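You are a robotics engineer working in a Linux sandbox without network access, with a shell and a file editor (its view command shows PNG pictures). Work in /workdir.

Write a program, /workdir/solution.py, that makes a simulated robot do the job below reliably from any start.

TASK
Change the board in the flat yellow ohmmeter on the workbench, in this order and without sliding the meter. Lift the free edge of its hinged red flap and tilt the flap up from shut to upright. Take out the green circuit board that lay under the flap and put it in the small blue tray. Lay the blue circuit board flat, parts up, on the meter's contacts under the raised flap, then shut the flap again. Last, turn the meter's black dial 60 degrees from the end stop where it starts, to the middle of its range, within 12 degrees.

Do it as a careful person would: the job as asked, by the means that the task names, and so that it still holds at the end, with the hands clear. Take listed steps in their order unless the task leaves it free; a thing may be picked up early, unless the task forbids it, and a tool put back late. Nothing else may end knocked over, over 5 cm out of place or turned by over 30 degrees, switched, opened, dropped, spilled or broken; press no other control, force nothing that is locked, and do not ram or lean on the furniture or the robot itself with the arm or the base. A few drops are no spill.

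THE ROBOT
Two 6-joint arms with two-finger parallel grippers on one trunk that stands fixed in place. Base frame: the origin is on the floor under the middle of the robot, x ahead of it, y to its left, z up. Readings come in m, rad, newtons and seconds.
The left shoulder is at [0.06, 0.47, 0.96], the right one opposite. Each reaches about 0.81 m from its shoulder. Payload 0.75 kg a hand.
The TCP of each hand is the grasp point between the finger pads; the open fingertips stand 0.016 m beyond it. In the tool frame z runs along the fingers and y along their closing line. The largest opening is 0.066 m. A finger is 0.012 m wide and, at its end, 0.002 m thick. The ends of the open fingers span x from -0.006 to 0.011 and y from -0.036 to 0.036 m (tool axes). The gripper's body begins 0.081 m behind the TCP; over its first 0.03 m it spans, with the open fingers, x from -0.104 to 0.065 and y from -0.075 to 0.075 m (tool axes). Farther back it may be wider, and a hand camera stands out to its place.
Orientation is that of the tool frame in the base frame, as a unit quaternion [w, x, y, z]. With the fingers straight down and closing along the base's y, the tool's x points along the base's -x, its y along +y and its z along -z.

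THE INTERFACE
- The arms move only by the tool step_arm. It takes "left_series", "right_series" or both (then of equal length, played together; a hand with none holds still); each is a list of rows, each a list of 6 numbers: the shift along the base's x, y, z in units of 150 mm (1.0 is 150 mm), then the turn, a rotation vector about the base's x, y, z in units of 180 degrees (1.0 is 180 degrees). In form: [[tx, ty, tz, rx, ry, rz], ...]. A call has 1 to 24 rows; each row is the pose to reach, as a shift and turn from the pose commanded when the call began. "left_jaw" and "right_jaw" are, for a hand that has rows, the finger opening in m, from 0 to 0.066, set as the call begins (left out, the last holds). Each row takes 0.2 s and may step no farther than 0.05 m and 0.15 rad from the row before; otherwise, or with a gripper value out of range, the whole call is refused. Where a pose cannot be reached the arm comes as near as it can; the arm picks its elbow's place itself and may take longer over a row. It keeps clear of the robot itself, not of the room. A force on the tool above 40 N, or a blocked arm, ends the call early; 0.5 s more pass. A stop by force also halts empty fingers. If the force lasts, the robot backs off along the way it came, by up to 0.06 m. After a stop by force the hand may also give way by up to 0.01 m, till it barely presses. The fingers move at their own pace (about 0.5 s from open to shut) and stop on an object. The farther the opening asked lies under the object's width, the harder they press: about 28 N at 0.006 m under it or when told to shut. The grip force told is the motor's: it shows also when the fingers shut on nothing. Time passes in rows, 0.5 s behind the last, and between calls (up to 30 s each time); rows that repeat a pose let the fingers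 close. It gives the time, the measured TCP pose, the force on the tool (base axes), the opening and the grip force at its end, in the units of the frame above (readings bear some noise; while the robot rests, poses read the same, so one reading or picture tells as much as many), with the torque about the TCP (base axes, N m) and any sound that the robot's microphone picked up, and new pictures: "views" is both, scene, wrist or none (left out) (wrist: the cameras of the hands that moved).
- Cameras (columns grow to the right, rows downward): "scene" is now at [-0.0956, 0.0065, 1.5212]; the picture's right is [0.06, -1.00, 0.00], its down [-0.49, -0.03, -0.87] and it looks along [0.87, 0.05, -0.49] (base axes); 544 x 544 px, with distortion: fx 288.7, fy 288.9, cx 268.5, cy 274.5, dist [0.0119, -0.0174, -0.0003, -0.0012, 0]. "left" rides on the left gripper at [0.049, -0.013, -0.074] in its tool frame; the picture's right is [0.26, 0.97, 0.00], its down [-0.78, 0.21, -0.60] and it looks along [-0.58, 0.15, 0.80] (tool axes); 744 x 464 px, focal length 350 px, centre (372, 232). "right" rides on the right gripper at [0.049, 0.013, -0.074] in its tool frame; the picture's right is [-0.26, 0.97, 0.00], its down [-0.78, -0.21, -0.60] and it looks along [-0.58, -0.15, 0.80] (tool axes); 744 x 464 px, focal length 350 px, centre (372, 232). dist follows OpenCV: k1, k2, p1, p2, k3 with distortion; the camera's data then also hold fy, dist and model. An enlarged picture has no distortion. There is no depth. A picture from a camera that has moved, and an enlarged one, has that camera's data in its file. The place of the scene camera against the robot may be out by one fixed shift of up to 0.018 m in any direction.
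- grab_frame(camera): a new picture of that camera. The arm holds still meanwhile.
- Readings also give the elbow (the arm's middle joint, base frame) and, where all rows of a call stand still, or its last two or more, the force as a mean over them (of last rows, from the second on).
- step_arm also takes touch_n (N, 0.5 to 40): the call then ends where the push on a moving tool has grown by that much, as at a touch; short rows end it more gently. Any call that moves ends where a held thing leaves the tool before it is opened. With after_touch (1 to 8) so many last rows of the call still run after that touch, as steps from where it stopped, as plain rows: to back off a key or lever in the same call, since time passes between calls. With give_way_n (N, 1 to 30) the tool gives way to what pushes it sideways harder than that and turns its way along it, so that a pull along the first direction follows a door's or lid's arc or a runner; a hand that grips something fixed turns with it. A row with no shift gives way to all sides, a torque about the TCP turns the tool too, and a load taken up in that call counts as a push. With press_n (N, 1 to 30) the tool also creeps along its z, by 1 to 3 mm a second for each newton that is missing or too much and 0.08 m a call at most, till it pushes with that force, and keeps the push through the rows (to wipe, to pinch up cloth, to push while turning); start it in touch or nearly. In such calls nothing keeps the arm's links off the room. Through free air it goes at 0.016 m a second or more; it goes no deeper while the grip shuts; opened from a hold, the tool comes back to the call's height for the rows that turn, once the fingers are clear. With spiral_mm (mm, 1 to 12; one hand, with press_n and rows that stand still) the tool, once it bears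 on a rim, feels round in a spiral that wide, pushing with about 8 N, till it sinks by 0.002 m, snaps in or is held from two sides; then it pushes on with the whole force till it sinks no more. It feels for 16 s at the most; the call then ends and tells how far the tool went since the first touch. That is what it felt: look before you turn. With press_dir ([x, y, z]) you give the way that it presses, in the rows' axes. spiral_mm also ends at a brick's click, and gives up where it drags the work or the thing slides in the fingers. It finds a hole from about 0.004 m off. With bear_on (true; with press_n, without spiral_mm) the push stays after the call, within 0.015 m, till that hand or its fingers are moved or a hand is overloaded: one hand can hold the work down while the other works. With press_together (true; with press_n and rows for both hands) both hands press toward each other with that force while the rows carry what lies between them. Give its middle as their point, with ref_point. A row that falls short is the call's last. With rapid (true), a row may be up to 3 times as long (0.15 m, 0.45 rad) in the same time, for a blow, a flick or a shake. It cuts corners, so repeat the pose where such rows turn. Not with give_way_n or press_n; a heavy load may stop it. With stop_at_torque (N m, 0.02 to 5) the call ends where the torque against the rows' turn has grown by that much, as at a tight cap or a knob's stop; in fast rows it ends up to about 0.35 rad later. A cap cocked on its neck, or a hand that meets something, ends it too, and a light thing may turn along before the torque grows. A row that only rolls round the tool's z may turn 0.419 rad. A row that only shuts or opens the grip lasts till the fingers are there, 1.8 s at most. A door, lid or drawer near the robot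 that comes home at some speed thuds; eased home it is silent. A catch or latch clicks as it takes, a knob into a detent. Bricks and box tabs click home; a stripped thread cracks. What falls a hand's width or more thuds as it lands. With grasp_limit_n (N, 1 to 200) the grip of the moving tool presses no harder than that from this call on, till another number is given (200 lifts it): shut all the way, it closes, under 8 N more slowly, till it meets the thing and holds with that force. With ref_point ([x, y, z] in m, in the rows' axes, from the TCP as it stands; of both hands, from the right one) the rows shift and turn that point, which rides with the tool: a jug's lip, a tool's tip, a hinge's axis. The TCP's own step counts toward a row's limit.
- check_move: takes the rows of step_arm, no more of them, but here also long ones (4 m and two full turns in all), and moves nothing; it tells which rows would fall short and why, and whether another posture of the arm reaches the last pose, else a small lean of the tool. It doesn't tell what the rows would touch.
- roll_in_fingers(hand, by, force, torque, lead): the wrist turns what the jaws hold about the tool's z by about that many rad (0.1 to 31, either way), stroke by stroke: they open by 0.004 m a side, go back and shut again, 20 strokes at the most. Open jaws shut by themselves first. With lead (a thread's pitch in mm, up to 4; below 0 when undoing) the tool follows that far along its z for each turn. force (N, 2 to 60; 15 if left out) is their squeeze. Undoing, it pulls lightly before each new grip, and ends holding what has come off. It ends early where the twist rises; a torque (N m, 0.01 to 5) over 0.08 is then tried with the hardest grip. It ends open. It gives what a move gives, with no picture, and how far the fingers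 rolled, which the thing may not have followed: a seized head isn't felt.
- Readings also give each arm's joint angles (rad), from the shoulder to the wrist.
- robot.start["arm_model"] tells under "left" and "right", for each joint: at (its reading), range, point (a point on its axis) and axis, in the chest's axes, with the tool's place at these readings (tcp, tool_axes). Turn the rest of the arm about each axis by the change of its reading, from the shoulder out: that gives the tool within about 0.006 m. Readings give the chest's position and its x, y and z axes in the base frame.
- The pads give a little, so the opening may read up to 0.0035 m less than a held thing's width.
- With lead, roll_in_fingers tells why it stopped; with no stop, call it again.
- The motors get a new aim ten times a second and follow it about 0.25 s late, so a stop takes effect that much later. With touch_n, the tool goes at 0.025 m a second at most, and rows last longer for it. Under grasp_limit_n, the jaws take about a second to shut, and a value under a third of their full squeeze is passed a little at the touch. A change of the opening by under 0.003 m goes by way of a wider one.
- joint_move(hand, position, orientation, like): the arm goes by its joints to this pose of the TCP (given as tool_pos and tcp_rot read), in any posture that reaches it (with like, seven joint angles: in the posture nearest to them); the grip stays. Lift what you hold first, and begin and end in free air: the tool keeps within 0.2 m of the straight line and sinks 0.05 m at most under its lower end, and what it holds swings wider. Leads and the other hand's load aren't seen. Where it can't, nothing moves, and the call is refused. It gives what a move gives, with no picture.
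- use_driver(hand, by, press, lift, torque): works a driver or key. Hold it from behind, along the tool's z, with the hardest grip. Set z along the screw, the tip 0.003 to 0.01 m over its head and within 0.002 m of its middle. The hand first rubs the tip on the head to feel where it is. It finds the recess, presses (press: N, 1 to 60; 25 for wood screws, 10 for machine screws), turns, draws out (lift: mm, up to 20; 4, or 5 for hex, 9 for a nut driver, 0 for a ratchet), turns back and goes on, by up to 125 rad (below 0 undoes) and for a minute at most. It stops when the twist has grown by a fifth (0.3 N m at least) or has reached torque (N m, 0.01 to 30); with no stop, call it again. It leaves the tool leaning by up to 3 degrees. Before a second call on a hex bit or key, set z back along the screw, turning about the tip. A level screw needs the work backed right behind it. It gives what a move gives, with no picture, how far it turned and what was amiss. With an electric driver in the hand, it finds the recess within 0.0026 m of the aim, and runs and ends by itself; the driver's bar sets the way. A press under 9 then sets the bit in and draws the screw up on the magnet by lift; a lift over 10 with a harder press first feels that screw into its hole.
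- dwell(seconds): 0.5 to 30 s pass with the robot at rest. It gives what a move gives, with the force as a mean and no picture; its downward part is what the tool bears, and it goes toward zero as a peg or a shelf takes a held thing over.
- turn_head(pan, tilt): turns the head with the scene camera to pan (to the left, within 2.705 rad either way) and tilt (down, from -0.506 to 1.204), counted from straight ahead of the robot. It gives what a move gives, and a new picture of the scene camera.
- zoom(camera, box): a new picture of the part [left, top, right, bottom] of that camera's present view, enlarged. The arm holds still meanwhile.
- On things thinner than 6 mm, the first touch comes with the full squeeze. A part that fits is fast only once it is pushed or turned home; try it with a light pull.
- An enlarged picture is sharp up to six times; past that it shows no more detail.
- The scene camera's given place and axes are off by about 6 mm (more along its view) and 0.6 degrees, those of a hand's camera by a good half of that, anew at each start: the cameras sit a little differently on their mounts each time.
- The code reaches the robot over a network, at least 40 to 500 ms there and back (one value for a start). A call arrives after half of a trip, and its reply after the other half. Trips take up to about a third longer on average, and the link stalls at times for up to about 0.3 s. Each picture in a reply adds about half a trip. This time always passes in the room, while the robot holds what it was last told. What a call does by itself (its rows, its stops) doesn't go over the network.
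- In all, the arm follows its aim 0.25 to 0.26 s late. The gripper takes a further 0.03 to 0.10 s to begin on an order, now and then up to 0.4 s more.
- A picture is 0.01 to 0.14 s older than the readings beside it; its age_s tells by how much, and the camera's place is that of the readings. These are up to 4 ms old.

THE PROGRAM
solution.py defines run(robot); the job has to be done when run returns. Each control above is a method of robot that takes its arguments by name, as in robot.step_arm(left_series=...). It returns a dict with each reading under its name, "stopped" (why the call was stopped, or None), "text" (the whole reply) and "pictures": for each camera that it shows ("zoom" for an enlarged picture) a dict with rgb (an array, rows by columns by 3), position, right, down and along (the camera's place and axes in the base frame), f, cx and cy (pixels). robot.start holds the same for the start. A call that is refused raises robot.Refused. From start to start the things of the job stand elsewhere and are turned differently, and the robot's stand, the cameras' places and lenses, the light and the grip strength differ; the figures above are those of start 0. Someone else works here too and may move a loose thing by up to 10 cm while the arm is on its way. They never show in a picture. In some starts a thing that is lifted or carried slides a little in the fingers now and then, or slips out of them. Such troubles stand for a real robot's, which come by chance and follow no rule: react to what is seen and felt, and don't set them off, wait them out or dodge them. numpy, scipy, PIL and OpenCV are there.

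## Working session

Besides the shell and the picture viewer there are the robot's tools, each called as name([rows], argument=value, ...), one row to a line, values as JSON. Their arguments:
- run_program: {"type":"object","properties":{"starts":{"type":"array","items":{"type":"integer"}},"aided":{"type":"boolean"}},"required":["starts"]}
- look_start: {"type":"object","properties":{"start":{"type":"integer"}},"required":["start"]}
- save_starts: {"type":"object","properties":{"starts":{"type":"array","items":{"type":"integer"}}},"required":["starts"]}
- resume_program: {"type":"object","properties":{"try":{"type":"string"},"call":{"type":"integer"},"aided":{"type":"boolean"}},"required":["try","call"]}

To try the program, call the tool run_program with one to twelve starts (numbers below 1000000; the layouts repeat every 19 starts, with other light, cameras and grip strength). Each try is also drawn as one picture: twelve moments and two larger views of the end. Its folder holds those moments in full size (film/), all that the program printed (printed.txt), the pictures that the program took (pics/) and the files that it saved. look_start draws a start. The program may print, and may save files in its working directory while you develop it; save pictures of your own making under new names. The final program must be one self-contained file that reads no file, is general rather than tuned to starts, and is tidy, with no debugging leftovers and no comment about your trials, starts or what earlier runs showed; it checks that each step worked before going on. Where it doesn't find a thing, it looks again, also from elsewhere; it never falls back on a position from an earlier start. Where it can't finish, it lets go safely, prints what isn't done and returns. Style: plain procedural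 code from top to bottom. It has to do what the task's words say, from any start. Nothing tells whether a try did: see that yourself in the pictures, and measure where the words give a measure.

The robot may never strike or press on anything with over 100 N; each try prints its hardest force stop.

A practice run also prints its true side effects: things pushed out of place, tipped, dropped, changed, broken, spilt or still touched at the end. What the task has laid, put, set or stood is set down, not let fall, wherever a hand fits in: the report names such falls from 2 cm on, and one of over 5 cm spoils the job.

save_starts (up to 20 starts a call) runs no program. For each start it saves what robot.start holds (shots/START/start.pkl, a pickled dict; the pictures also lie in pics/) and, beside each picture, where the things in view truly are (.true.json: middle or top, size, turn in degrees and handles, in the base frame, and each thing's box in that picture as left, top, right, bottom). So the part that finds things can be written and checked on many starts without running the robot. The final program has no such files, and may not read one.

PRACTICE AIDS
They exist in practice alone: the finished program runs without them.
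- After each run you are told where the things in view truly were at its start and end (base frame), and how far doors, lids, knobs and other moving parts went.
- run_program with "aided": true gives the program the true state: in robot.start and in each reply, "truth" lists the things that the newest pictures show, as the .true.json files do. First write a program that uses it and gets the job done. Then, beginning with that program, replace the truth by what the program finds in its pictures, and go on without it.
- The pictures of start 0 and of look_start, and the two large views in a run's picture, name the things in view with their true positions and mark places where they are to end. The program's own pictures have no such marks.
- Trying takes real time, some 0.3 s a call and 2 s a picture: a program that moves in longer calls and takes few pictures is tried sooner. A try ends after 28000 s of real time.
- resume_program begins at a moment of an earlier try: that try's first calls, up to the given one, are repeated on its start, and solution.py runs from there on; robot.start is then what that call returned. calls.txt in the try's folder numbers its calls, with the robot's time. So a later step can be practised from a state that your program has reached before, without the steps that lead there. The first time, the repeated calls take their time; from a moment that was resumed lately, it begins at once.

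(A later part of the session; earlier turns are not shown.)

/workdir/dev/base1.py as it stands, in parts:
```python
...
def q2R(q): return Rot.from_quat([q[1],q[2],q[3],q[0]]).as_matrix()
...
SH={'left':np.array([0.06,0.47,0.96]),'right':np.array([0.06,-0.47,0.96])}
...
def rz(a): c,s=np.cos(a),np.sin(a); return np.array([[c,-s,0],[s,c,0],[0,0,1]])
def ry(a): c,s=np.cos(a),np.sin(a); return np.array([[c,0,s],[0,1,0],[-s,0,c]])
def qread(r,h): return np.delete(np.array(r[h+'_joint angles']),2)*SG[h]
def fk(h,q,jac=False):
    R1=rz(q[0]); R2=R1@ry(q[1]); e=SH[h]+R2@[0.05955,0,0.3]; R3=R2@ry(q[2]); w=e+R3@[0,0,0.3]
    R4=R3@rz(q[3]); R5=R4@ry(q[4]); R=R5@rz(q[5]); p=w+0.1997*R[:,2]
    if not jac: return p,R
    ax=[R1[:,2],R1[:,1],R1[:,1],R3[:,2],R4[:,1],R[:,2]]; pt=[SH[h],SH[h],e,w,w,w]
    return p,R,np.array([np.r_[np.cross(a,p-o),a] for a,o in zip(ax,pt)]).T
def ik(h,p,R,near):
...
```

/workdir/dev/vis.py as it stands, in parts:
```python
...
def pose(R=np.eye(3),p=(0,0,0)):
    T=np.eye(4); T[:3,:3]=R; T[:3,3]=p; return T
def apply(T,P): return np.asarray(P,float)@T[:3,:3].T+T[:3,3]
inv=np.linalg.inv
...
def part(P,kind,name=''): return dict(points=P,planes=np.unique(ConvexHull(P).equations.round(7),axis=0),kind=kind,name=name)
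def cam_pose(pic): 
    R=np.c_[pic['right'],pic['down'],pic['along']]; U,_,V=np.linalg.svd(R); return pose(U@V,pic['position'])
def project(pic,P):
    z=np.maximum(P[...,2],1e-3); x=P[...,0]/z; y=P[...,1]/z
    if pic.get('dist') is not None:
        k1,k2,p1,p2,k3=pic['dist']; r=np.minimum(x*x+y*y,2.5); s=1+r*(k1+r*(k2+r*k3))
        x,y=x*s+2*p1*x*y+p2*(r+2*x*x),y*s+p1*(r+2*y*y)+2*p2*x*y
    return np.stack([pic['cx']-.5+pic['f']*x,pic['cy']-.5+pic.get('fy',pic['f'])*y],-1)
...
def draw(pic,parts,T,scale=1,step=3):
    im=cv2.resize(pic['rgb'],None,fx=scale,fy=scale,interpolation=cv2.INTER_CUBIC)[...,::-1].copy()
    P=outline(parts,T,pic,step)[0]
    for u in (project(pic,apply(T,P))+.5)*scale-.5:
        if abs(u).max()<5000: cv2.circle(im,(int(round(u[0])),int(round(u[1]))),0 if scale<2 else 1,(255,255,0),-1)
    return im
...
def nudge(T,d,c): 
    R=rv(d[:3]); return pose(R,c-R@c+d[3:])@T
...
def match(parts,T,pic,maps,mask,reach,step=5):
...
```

View /tmp/a.png

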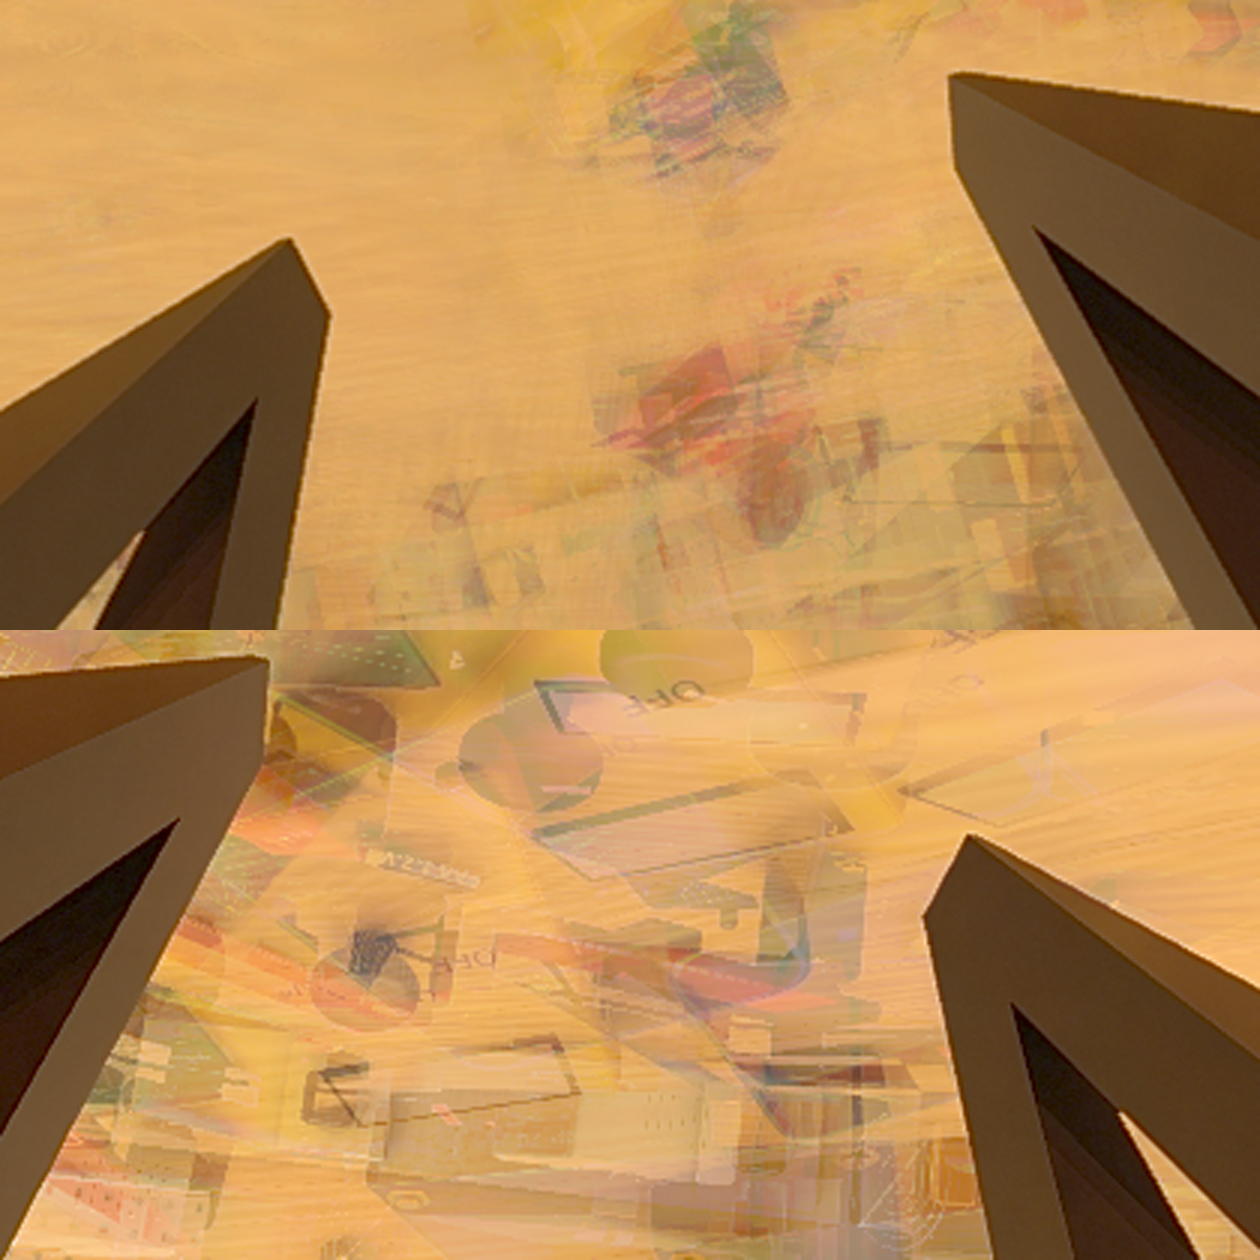

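```bash
cd /workdir; cat >> dev/model.py <<'EOF'
F0=dict(xa=-0.002,xb=0.009,xc=-0.02,xd=0.027,t0=0.0015,t1=0.016,s=0.0)
def finger_parts(f,op):
    o=[]
    for sg in(-1,1):
        P=[[x,sg*(op/2+y),z] for z,xs,ys in((0.016,(f['xa'],f['xb']),(0,f['t0'])),(-0.03,(f['xc'],f['xd']),(f['s'],f['t1']))) for x in xs for y in ys]
        o.append(part(np.array(P),'finger'))
    return o
EOF
cat > dev/t6.py <<'EOF'
import sys,pickle,time; sys.path.insert(0,'dev')
import model
from model import *
from base1 import q2R
np.set_printoptions(precision=1,suppress=True,linewidth=150)
D=[]
def add(pic,r,h):
    X=inv(pose(q2R(r[h+'_tcp_rot']),r[h+'_tool_pos']))@cam_pose(pic); 
    l=np.log(cv2.GaussianBlur(pic['rgb'][...,0].astype(np.float32),(0,0),0.8)+10)
    D.append([pic,h,inv(X),inv(X),{'finger':-l*0.8},r[h+'_opening']])
PICS=pickle.load(open('runs/006_start0/pics.pkl','rb'))
for h in('right','left'):
    A=[p for p in PICS if p[1]==h]; pic=dict(A[0][3]); pic['rgb']=np.percentile([p[3]['rgb'] for p in A],70,axis=0).astype(np.uint8); add(pic,A[0][4],h)
for i in range(1,19):
    s=pickle.load(open(f'shots/{i}/start.pkl','rb'))
    for h in('right','left'): add(s['pictures'][h],s,h)
g=dict(F0); keys=list(g)
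mask=np.ones((464,744),np.uint8); mask[100:340,130:614]=0
def pts(g,op): 
    old=model.part; model.part=lambda P,k,n='':P; o=finger_parts(g,op); model.part=old; return o
for reach in (30,25,20,15,12,10,8,7,6,5,4,4,3,3,3):
    n=len(keys); H=np.zeros((n+6*len(D),)*2); b=np.zeros(len(H)); E=[]
    for j,(pic,h,T0,T,maps,op) in enumerate(D):
        op=0.066
        parts=finger_parts(g,op); base=pts(g,op); dP=[[(a-b)/1e-5 for a,b in zip(pts({**g,k:g[k]+1e-5},op),base)] for k in keys]
        o,hit,good,d=match(parts,T,pic,maps,mask,reach,3)
        P,N,K,A,B,t=[x[good] for x in o]; e=d[good]; C=apply(T,P); uv=project(pic,C)
        Gd=np.stack([((project(pic,C+1e-5*a)-uv)*N).sum(1)/1e-5 for a in np.eye(3)],1); Go=Gd@T[:3,:3]
        J=np.zeros((len(P),len(H))); J[:,n+6*j:n+6*j+6]=np.c_[np.cross(C,Gd),Gd]
        for m in range(n):
            for kk in set(K):
                s=K==kk; Dd=dP[m][kk]; J[s,m]=((Dd[A[s]]*(1-t[s,None])+Dd[B[s]]*t[s,None])*Go[s]).sum(1)
        w=1/(1+(e/(0.35*reach))**2)**2/(0.3*reach)**2; H+=J.T@(J*w[:,None]); b+=J.T@(w*e); E.append(e)
        dd=T@inv(T0); x0=np.r_[Rot.from_matrix(dd[:3,:3]).as_rotvec(),dd[:3,3]]; W=1/np.array([0.006]*3+[0.003]*3)**2
        H[n+6*j:n+6*j+6,n+6*j:n+6*j+6]+=np.diag(W); b[n+6*j:n+6*j+6]-=W*x0
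    H[:n,:n]+=np.eye(n)/0.002**2; x=np.linalg.solve(H,b)
    for m,k in enumerate(keys): g[k]+=x[m]
    for j in range(len(D)): D[j][3]=nudge(D[j][3],x[n+6*j:n+6*j+6],np.zeros(3))
print([len(e) for e in E],np.median(abs(np.concatenate(E))))
print(' '.join('%s=%.2f'%(k,g[k]*1000) for m,k in enumerate(keys)))
X=[]
for pic,h,T0,T,maps,op in D:
    dd=inv(T)@T0; X.append(np.r_[np.degrees(Rot.from_matrix(dd[:3,:3]).as_rotvec()),(inv(T)[:3,3]-inv(T0)[:3,3])*1000]); 
X=np.array(X); print(X[:12]); np.set_printoptions(precision=2); print(X[::2].mean(0),X[::2].std(0)); print(X[1::2].mean(0),X[1::2].std(0))
print(np.mean([inv(d[2]) for d in D[::2]],0).round(4).tolist(),np.mean([inv(d[2]) for d in D[1::2]],0).round(4).tolist())
cv2.imwrite('/tmp/a.png',np.vstack([np.hstack([draw(D[j][0],finger_parts(g,0.066),D[j][3],1,2)[100:464] for j in (k,k+1)]) for k in (0,6)]))
EOF
python3 dev/t6.py
```

```text
[217, 218, 207, 147, 196, 207, 188, 108, 215, 192, 201, 197, 183, 206, 212, 219, 208, 208, 215, 94, 203, 210, 197, 191, 105, 214, 210, 199, 219, 222, 194, 206, 201, 197, 197, 203, 179, 184] 0.105146406686227
xa=-1.59 xb=8.41 xc=-17.70 xd=17.82 t0=1.65 t1=21.42 s=4.42
[[-0.1  0.1  0.5  5.7 -0.8 -2.9]
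 [-0.2 -0.1 -0.2 -0.8 -1.4  0.9]
 [-0.1 -0.3 -0.3 -0.1  2.4 -1.6]
 [ 0.   0.1 -1.   3.9  2.3 -3.2]
 [ 0.   0.1  0.2 -0.8 -2.4 -0.1]
 [-0.4 -0.2 -0.  -0.8  1.8 -1.7]
 [ 0.2 -0.1 -0.1  2.7  1.9 -3.8]
 [ 0.   0.2 -0.2  4.6  2.9 -1.7]
 [ 0.2  0.1 -0.  -2.1 -3.5  3.1]
 [ 0.  -0.5  0.   3.3 -1.5 -4.5]
 [ 0.  -0.4 -0.2 -3.4 -1.4  1. ]
 [-0.2 -0.1 -0.5 -0.6 -1.2 -1.7]]
[ 0.03  0.03  0.15 -0.41 -0.72 -0.15] [0.15 0.2  0.23 2.74 1.65 2.85]
[-0.02  0.   -0.24  0.41  0.07 -1.12] [0.18 0.21 0.23 2.67 2.21 3.51]
[[-0.256, -0.7757, -0.5769, 0.0484], [0.9667, -0.2055, -0.1526, 0.0132], [-0.0002, -0.5967, 0.8025, -0.0735], [0.0, 0.0, 0.0, 1.0]] [[0.2563, -0.7754, -0.5771, 0.0486], [0.9666, 0.2052, 0.1536, -0.0128], [-0.0007, -0.5972, 0.8021, -0.0735], [0.0, 0.0, 0.0, 1.0]]
```

View /tmp/a.png

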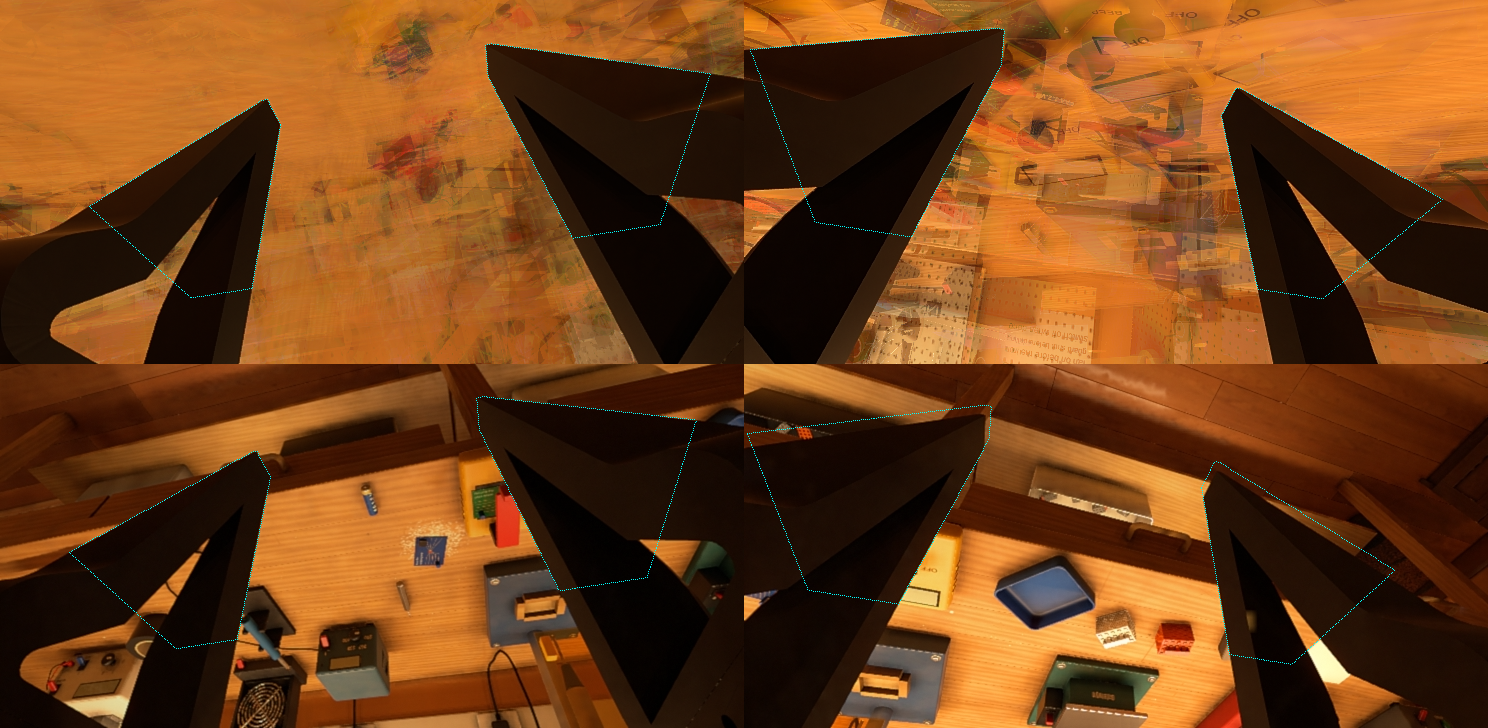

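```bash
cd /workdir
cat > dev/t7.py <<'EOF'
import sys; sys.path.insert(0,'dev')
from base1 import *
np.set_printoptions(precision=1,suppress=True,linewidth=150)
L=pickle.load(open('runs/006_start0/log.pkl','rb')); prev={}
n=0
for h,c,r in L[3:]:
    q=qread(r,h); qc=ik(h,c[0],c[1],q); dq=q-prev.get(h,q); prev[h]=q
    e=rz(0)@ry(q[1])@[0.05955,0,0.3]; w=e+ry(q[1]+q[2])@[0,0,0.3]; p=fk(h,q)[0]-SH[h]
    n+=1
    if n%2 or h=='left': print(h[0],'re %.2f rw %.2f rt %.2f'%(e[0],w[0],np.hypot(*p[:2])),'dq',dq*1000,'e',(qc-q)*1000)
EOF
python3 dev/t7.py | sed 's/  */ /g'
```

```text
r re 0.16 rw 0.46 rt 0.49 dq [0. 0. 0. 0. 0. 0.] e [ 2.9 -2.7 -14.2 -3.1 -5.4 0.7]
r re 0.15 rw 0.44 rt 0.51 dq [ -51. -162. 258. 23. -327. -228.] e [ -3.4 -42.6 4.3 3.4 -8. -5.3]
r re 0.14 rw 0.43 rt 0.51 dq [ 52. -122. 35. -28. 113. 67.] e [ -1. -35.8 -9.8 0.7 8.7 -1.5]
r re 0.17 rw 0.44 rt 0.56 dq [ -35. 143. -13. 72. -133. -94.] e [ -6.7 -7.2 -10.8 10.9 -6.2 -16.1]
r re 0.15 rw 0.43 rt 0.56 dq [ -78. 41. -60. 280. -61. -375.] e [ -4.4 -1.5 -16. 9.8 -3.3 -9.3]
r re 0.15 rw 0.42 rt 0.56 dq [ 37. -145. 63. -161. 77. 192.] e [ 0.3 -44.1 1.2 4.5 4.5 -4.3]
r re 0.22 rw 0.49 rt 0.58 dq [ -22. 178. -84. 80. -31. -129.] e [ 0.3 -5.7 -13.2 5.9 -2.8 2.7]
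r re 0.13 rw 0.33 rt 0.51 dq [ 222. -197. 595. -1546. -1449. 3288.] e [ 3. -36.9 -0.3 -0.4 -5.1 6. ]
r re 0.13 rw 0.32 rt 0.51 dq [ 47. -213. 104. -5. 117. 60.] e [ 6.4 -35. -2.8 2.4 6.5 5.5]
r re 0.18 rw 0.35 rt 0.54 dq [ -38. 213. -87. 32. -120. -89.] e [ -5.7 -3.9 -8.3 2.1 -10.3 2. ]
r re 0.10 rw 0.34 rt 0.51 dq [ -10. -96. -103. -391. 222. 1806.] e [ -0.5 -37.1 -8.7 20.3 1.6 -13.6]
r re 0.09 rw 0.33 rt 0.51 dq [ 54. -194. 64. -124. 124. 178.] e [ 0.8 -36.4 7.2 15.4 -5.6 -11.8]
r re 0.20 rw 0.48 rt 0.60 dq [ -43. 130. -11. -5. -117. -6.] e [ -1.2 -5.7 -6. -16.1 -14.2 11.8]
r re 0.20 rw 0.50 rt 0.60 dq [ 102. 98. -161. -348. 199. 567.] e [ 2.9 -2.4 -17.1 -9.3 8.1 6.3]
r re 0.21 rw 0.50 rt 0.60 dq [ 63. -96. 19. 33. 114. -22.] e [ -1. -48.2 2.1 1.6 -0. -8.6]
r re 0.21 rw 0.49 rt 0.62 dq [ -38. 99. -10. 129. -85. -168.] e [ -5.3 -1.2 -19.2 14.3 -1.9 -10.3]
r re 0.18 rw 0.47 rt 0.53 dq [ 278. 2. -89. -915. 533. 1763.] e [ 1.5 -30.7 -13.1 -6.7 2.9 2.7]
r re 0.18 rw 0.47 rt 0.52 dq [ 66. -99. 20. 14. 131. 6.] e [ 0.5 -40.8 -9.9 0.7 5.2 -4.2]
r re 0.22 rw 0.47 rt 0.59 dq [ -28. 159. -64. 38. -105. -56.] e [ 0.4 -8.3 -17.9 -3.8 2.8 7. ]
r re 0.20 rw 0.46 rt 0.60 dq [ -5. 89. -86. -12. -103. 4.] e [ -3.9 -3.1 -16.4 0.3 -7.1 3.7]
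r re 0.20 rw 0.45 rt 0.59 dq [ 28. -169. 141. -81. 49. 98.] e [ 4.3 -46. -4.6 -4.3 5.8 8.5]
r re 0.22 rw 0.50 rt 0.55 dq [-21. 115. -54. 7. -92. -26.] e [ -1. -2.6 -21.9 3.8 1.4 -3.2]
r re 0.15 rw 0.44 rt 0.56 dq [ 155. -166. 84. 68. -348. 1950.] e [ 2.3 -42.8 -1.2 3.4 -3. 5.4]
r re 0.14 rw 0.43 rt 0.55 dq [ 41. -124. 35. -59. 108. 89.] e [ 2.9 -39.9 -2.7 -0.4 5. 2.7]
l re 0.19 rw 0.49 rt 0.52 dq [0. 0. 0. 0. 0. 0.] e [ -3.6 -1.5 -19.7 4.5 -1.8 -0.3]
l re 0.21 rw 0.51 rt 0.54 dq [ 40. 87. 43. -1. -146. 30.] e [-1.1 -0.9 -9.2 -0.3 0.8 3.8]
l re 0.18 rw 0.48 rt 0.58 dq [ 17. -122. 307. -21. -582. 274.] e [ 2.9 -48.7 7.5 2.9 -16.2 -0.2]
l re 0.20 rw 0.49 rt 0.60 dq [ 40. 88. 11. -30. -132. 59.] e [ 4.6 -4.7 -14.1 -1. -6.4 -1. ]
l re 0.18 rw 0.47 rt 0.58 dq [ -52. -116. 29. 45. 104. -84.] e [ 0.1 -45.8 7.1 0.9 -1.9 2.7]
l re 0.19 rw 0.47 rt 0.59 dq [ 159. 39. -1. -706. -12. 1088.] e [ 3.2 -4.8 -8.9 -13.4 -8.5 6.1]
l re 0.22 rw 0.50 rt 0.61 dq [ 33. 157. -54. -96. -56. 134.] e [ 4. -8.9 -6.2 -14.3 -8.3 13.1]
l re 0.19 rw 0.47 rt 0.59 dq [ -42. -140. 82. 83. 25. -127.] e [ 0.1 -49.4 8. -5.7 1.7 1.7]
l re 0.20 rw 0.50 rt 0.61 dq [ -373. 60. -149. 1349. 120. -2065.] e [ -2.2 -6.4 -13.9 5.6 3.5 -2. ]
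l re 0.23 rw 0.51 rt 0.62 dq [ 42. 118. -3. 58. -106. -59.] e [ 4.6 0. -20.7 2.1 -7.8 0.1]
l re 0.21 rw 0.50 rt 0.60 dq [-62. -97. 26. -33. 105. 19.] e [ 0.8 -47. -3.8 -3.8 4.8 9.1]
l re 0.19 rw 0.49 rt 0.55 dq [ 449. -76. -28. -658. 261. 969.] e [ 3.3 -43. -14.8 -4.7 8.9 5.3]
l re 0.22 rw 0.51 rt 0.57 dq [ 30. 102. -30. -12. -94. 31.] e [ 4.5 -8. -10.3 -2.4 -9.8 4.7]
l re 0.19 rw 0.48 rt 0.54 dq [ -34. -129. 58. 8. 87. -33.] e [ -3.8 -47.1 6.8 4. -2.2 -6.1]
l re 0.19 rw 0.47 rt 0.59 dq [ 21. -2. 178. -28. -548. 106.] e [ 4. -14.2 1.9 -3.6 -10.1 10.5]
l re 0.22 rw 0.49 rt 0.61 dq [ 35. 153. -54. -48. -94. 75.] e [ 0.2 -4. -8.8 -1.6 -14.5 0.7]
l re 0.18 rw 0.46 rt 0.58 dq [ -42. -158. 108. 61. 65. -89.] e [ -0.2 -36.4 -7.7 -1.3 1.8 2.4]
l re -0.10 rw 0.20 rt 0.19 dq [ 542. -980. 407. -30. 1237. 44.] e [ 3. -16.6 1.3 0. 6.9 0. ]
```

```bash
cd /workdir && ls -la . dev runs && cat dev/base1.py
```

```text
.:
total 40
drwxr-xr-x  7 agent agent 4096 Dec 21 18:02 .
drwxr-xr-x 22 root  root  4096 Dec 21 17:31 ..
drwxr-xr-x  2 agent agent 4096 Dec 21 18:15 dev
drwxr-xr-x  2 agent agent 4096 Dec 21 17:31 pics
drwxr-xr-x  7 agent agent 4096 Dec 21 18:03 runs
drwxr-xr-x 21 agent agent 4096 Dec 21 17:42 shots
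-rw-r--r--  1 agent agent 5783 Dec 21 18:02 solution.py
drwxr-xr-x  3 agent agent 4096 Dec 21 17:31 start0

dev:
total 88
drwxr-xr-x 2 agent agent 4096 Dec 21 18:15 .
drwxr-xr-x 7 agent agent 4096 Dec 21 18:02 ..
-rw-r--r-- 1 agent agent 1596 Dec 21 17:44 base0.py
-rw-r--r-- 1 agent agent 3990 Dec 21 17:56 base1.py
-rw-r--r-- 1 agent agent 4141 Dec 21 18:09 fit0.pkl
-rw-r--r-- 1 agent agent 4161 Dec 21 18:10 fit1.pkl
-rw-r--r-- 1 agent agent  765 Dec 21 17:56 hyst.py
-rw-r--r-- 1 agent agent 1261 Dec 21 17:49 kin.py
-rw-r--r-- 1 agent agent 2018 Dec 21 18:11 model.py
-rw-r--r-- 1 agent agent  666 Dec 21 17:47 mont.py
-rw-r--r-- 1 agent agent  963 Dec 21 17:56 plot.py
-rw-r--r-- 1 agent agent  352 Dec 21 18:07 t1.py
-rw-r--r-- 1 agent agent 1013 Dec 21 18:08 t2.py
-rw-r--r-- 1 agent agent 2336 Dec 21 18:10 t3.py
-rw-r--r-- 1 agent agent 1494 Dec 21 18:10 t4.py
-rw-r--r-- 1 agent agent  436 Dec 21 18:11 t5.py
-rw-r--r-- 1 agent agent 2942 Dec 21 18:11 t6.py
-rw-r--r-- 1 agent agent  489 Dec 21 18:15 t7.py
-rw-r--r-- 1 agent agent 7385 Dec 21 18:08 vis.py

runs:
total 28
drwxr-xr-x 7 agent agent 4096 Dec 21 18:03 .
drwxr-xr-x 7 agent agent 4096 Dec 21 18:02 ..
drwxr-xr-x 3 agent agent 4096 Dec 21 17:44 002_start1
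drwxr-xr-x 4 agent agent 4096 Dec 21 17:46 003_start0
drwxr-xr-x 4 agent agent 4096 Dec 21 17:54 004_start0
drwxr-xr-x 4 agent agent 4096 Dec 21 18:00 005_start0
drwxr-xr-x 4 agent agent 4096 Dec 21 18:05 006_start0
import numpy as np, pickle, cv2
from scipy.spatial.transform import Rotation as Rot
def q2R(q): return Rot.from_quat([q[1],q[2],q[3],q[0]]).as_matrix()
def rv(v): return Rot.from_rotvec(v).as_matrix()
def Rz(a): return rv([0,0,np.radians(a)])
def Ry(a): return rv([0,np.radians(a),0])
def Rx(a): return rv([np.radians(a),0,0])
DOWN=np.diag([-1.,1,-1])
def tool(az,tilt,roll=0): return Rz(az)@Ry(180-tilt)@Rz(roll)
SH={'left':np.array([0.06,0.47,0.96]),'right':np.array([0.06,-0.47,0.96])}
SG={'left':np.array([-1,1,1,-1,1,-1.]),'right':np.ones(6)}
LO=np.array([-3.054,-1.815,0.22,-3.054,-1.8326,-3.054]); HI=np.array([3.054,1.2217,3.106,3.054,2.199,3.054])
def rz(a): c,s=np.cos(a),np.sin(a); return np.array([[c,-s,0],[s,c,0],[0,0,1]])
def ry(a): c,s=np.cos(a),np.sin(a); return np.array([[c,0,s],[0,1,0],[-s,0,c]])
def qread(r,h): return np.delete(np.array(r[h+'_joint angles']),2)*SG[h]
def fk(h,q,jac=False):
    R1=rz(q[0]); R2=R1@ry(q[1]); e=SH[h]+R2@[0.05955,0,0.3]; R3=R2@ry(q[2]); w=e+R3@[0,0,0.3]
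    R4=R3@rz(q[3]); R5=R4@ry(q[4]); R=R5@rz(q[5]); p=w+0.1997*R[:,2]
    if not jac: return p,R
    ax=[R1[:,2],R1[:,1],R1[:,1],R3[:,2],R4[:,1],R[:,2]]; pt=[SH[h],SH[h],e,w,w,w]
    return p,R,np.array([np.r_[np.cross(a,p-o),a] for a,o in zip(ax,pt)]).T
def ik(h,p,R,near):
    w=p-0.1997*R[:,2]-SH[h]; L1=np.hypot(0.05955,0.3); off=np.arctan2(0.05955,0.3); d=np.linalg.norm(w)
    c=(d*d-L1*L1-0.09)/(2*L1*0.3)
    if abs(c)>1: return None
    b=np.arccos(c); q1=np.arctan2(w[1],w[0])
    q2=np.arctan2(np.hypot(w[0],w[1]),w[2])-np.arctan2(0.3*np.sin(b),L1+0.3*np.cos(b))-off; q3=b+off
    W=(rz(q1)@ry(q2+q3)).T@R
    q5=np.arccos(np.clip(W[2,2],-1,1)); q4=np.arctan2(W[1,2],W[0,2]); q6=np.arctan2(W[2,1],-W[2,0])
    wr=lambda a:(a+np.pi)%(2*np.pi)-np.pi
    s=[np.array([q1,q2,q3,q4,q5,q6]),np.array([q1,q2,q3,wr(q4+np.pi),-q5,wr(q6+np.pi)])]
    return min(s,key=lambda x:np.abs(x-near).sum())
S={}
LOG=[]
def init(robot):
    S['robot']=robot; S['last']=robot.start
    for h in('left','right'):
        S[h]=(np.array(robot.start[h+'_tool_pos']),q2R(robot.start[h+'_tcp_rot']))
    LOG.append((None,None,slim(robot.start)))
def slim(r): return {k:v for k,v in r.items() if k!='pictures'}
def move(h,p,R,jaw=None,views='none',step=0.04,hold=1,quiet=False,**kw):
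    p=np.array(p,float)
    while True:
        p0,R0=S[h]
        d=p-p0; w=Rot.from_matrix(R@R0.T).as_rotvec()
        n=max(1,int(np.ceil(max(np.linalg.norm(d)/step,np.linalg.norm(w)/0.14))))
        m=min(n,24-hold)
        rows=[list(d*(i+1)/n/0.15)+list(w*(i+1)/n/np.pi) for i in range(m)]
        rows+= [rows[-1]]*hold
        a={h+'_series':rows}
        if jaw is not None: a[h+'_jaw']=jaw
        if views!='none' and m==n: a['views']=views
        r=S['robot'].step_arm(**a,**kw)
        S[h]=(p0+d*m/n, rv(w*m/n)@R0); S['last']=r
        LOG.append((h,S[h],slim(r)))
        for l in r['text'].split('\n'):
            if 'reach' in l or 'sound' in l: print(l)
        if r['stopped']: print('STOPPED',r['stopped']); print(r['text']); return r
        if m==n: break
    e=np.array(r[h+'_tool_pos'])-p; er=np.degrees(Rot.from_matrix(q2R(r[h+'_tcp_rot'])@R.T).as_rotvec())
    if not quiet: print(h,'cmd',p.round(4),'err mm',(e*1000).round(1),'deg',er.round(1),'F',r[h+'_contact_force'],'open',r[h+'_opening'],'q',r[h+'_joint angles'])
    return r
def save(): pickle.dump(LOG,open('log.pkl','wb'))
def zoom_at(P,half,cam='scene',pic=None):
    d=np.array(P)-pic['position']; z=d@pic['along']; x=pic['cx']+pic['f']*(d@pic['right'])/z; y=pic['cy']+pic['f']*(d@pic['down'])/z
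    return S['robot'].zoom(camera=cam,box=[x-half,y-half,x+half,y+half])
def jmove(h,p,R,like=None):
    q=Rot.from_matrix(R).as_quat(); a={}
    if like is not None: a['like']=[float(x) for x in np.insert(like*SG[h],2,0)]
    r=S['robot'].joint_move(hand=h,position=[float(x) for x in p],orientation=[float(x) for x in (q[3],q[0],q[1],q[2])],**a)
    S[h]=(np.array(p),R); S['last']=r; LOG.append((h,S[h],slim(r)))
    return r
```

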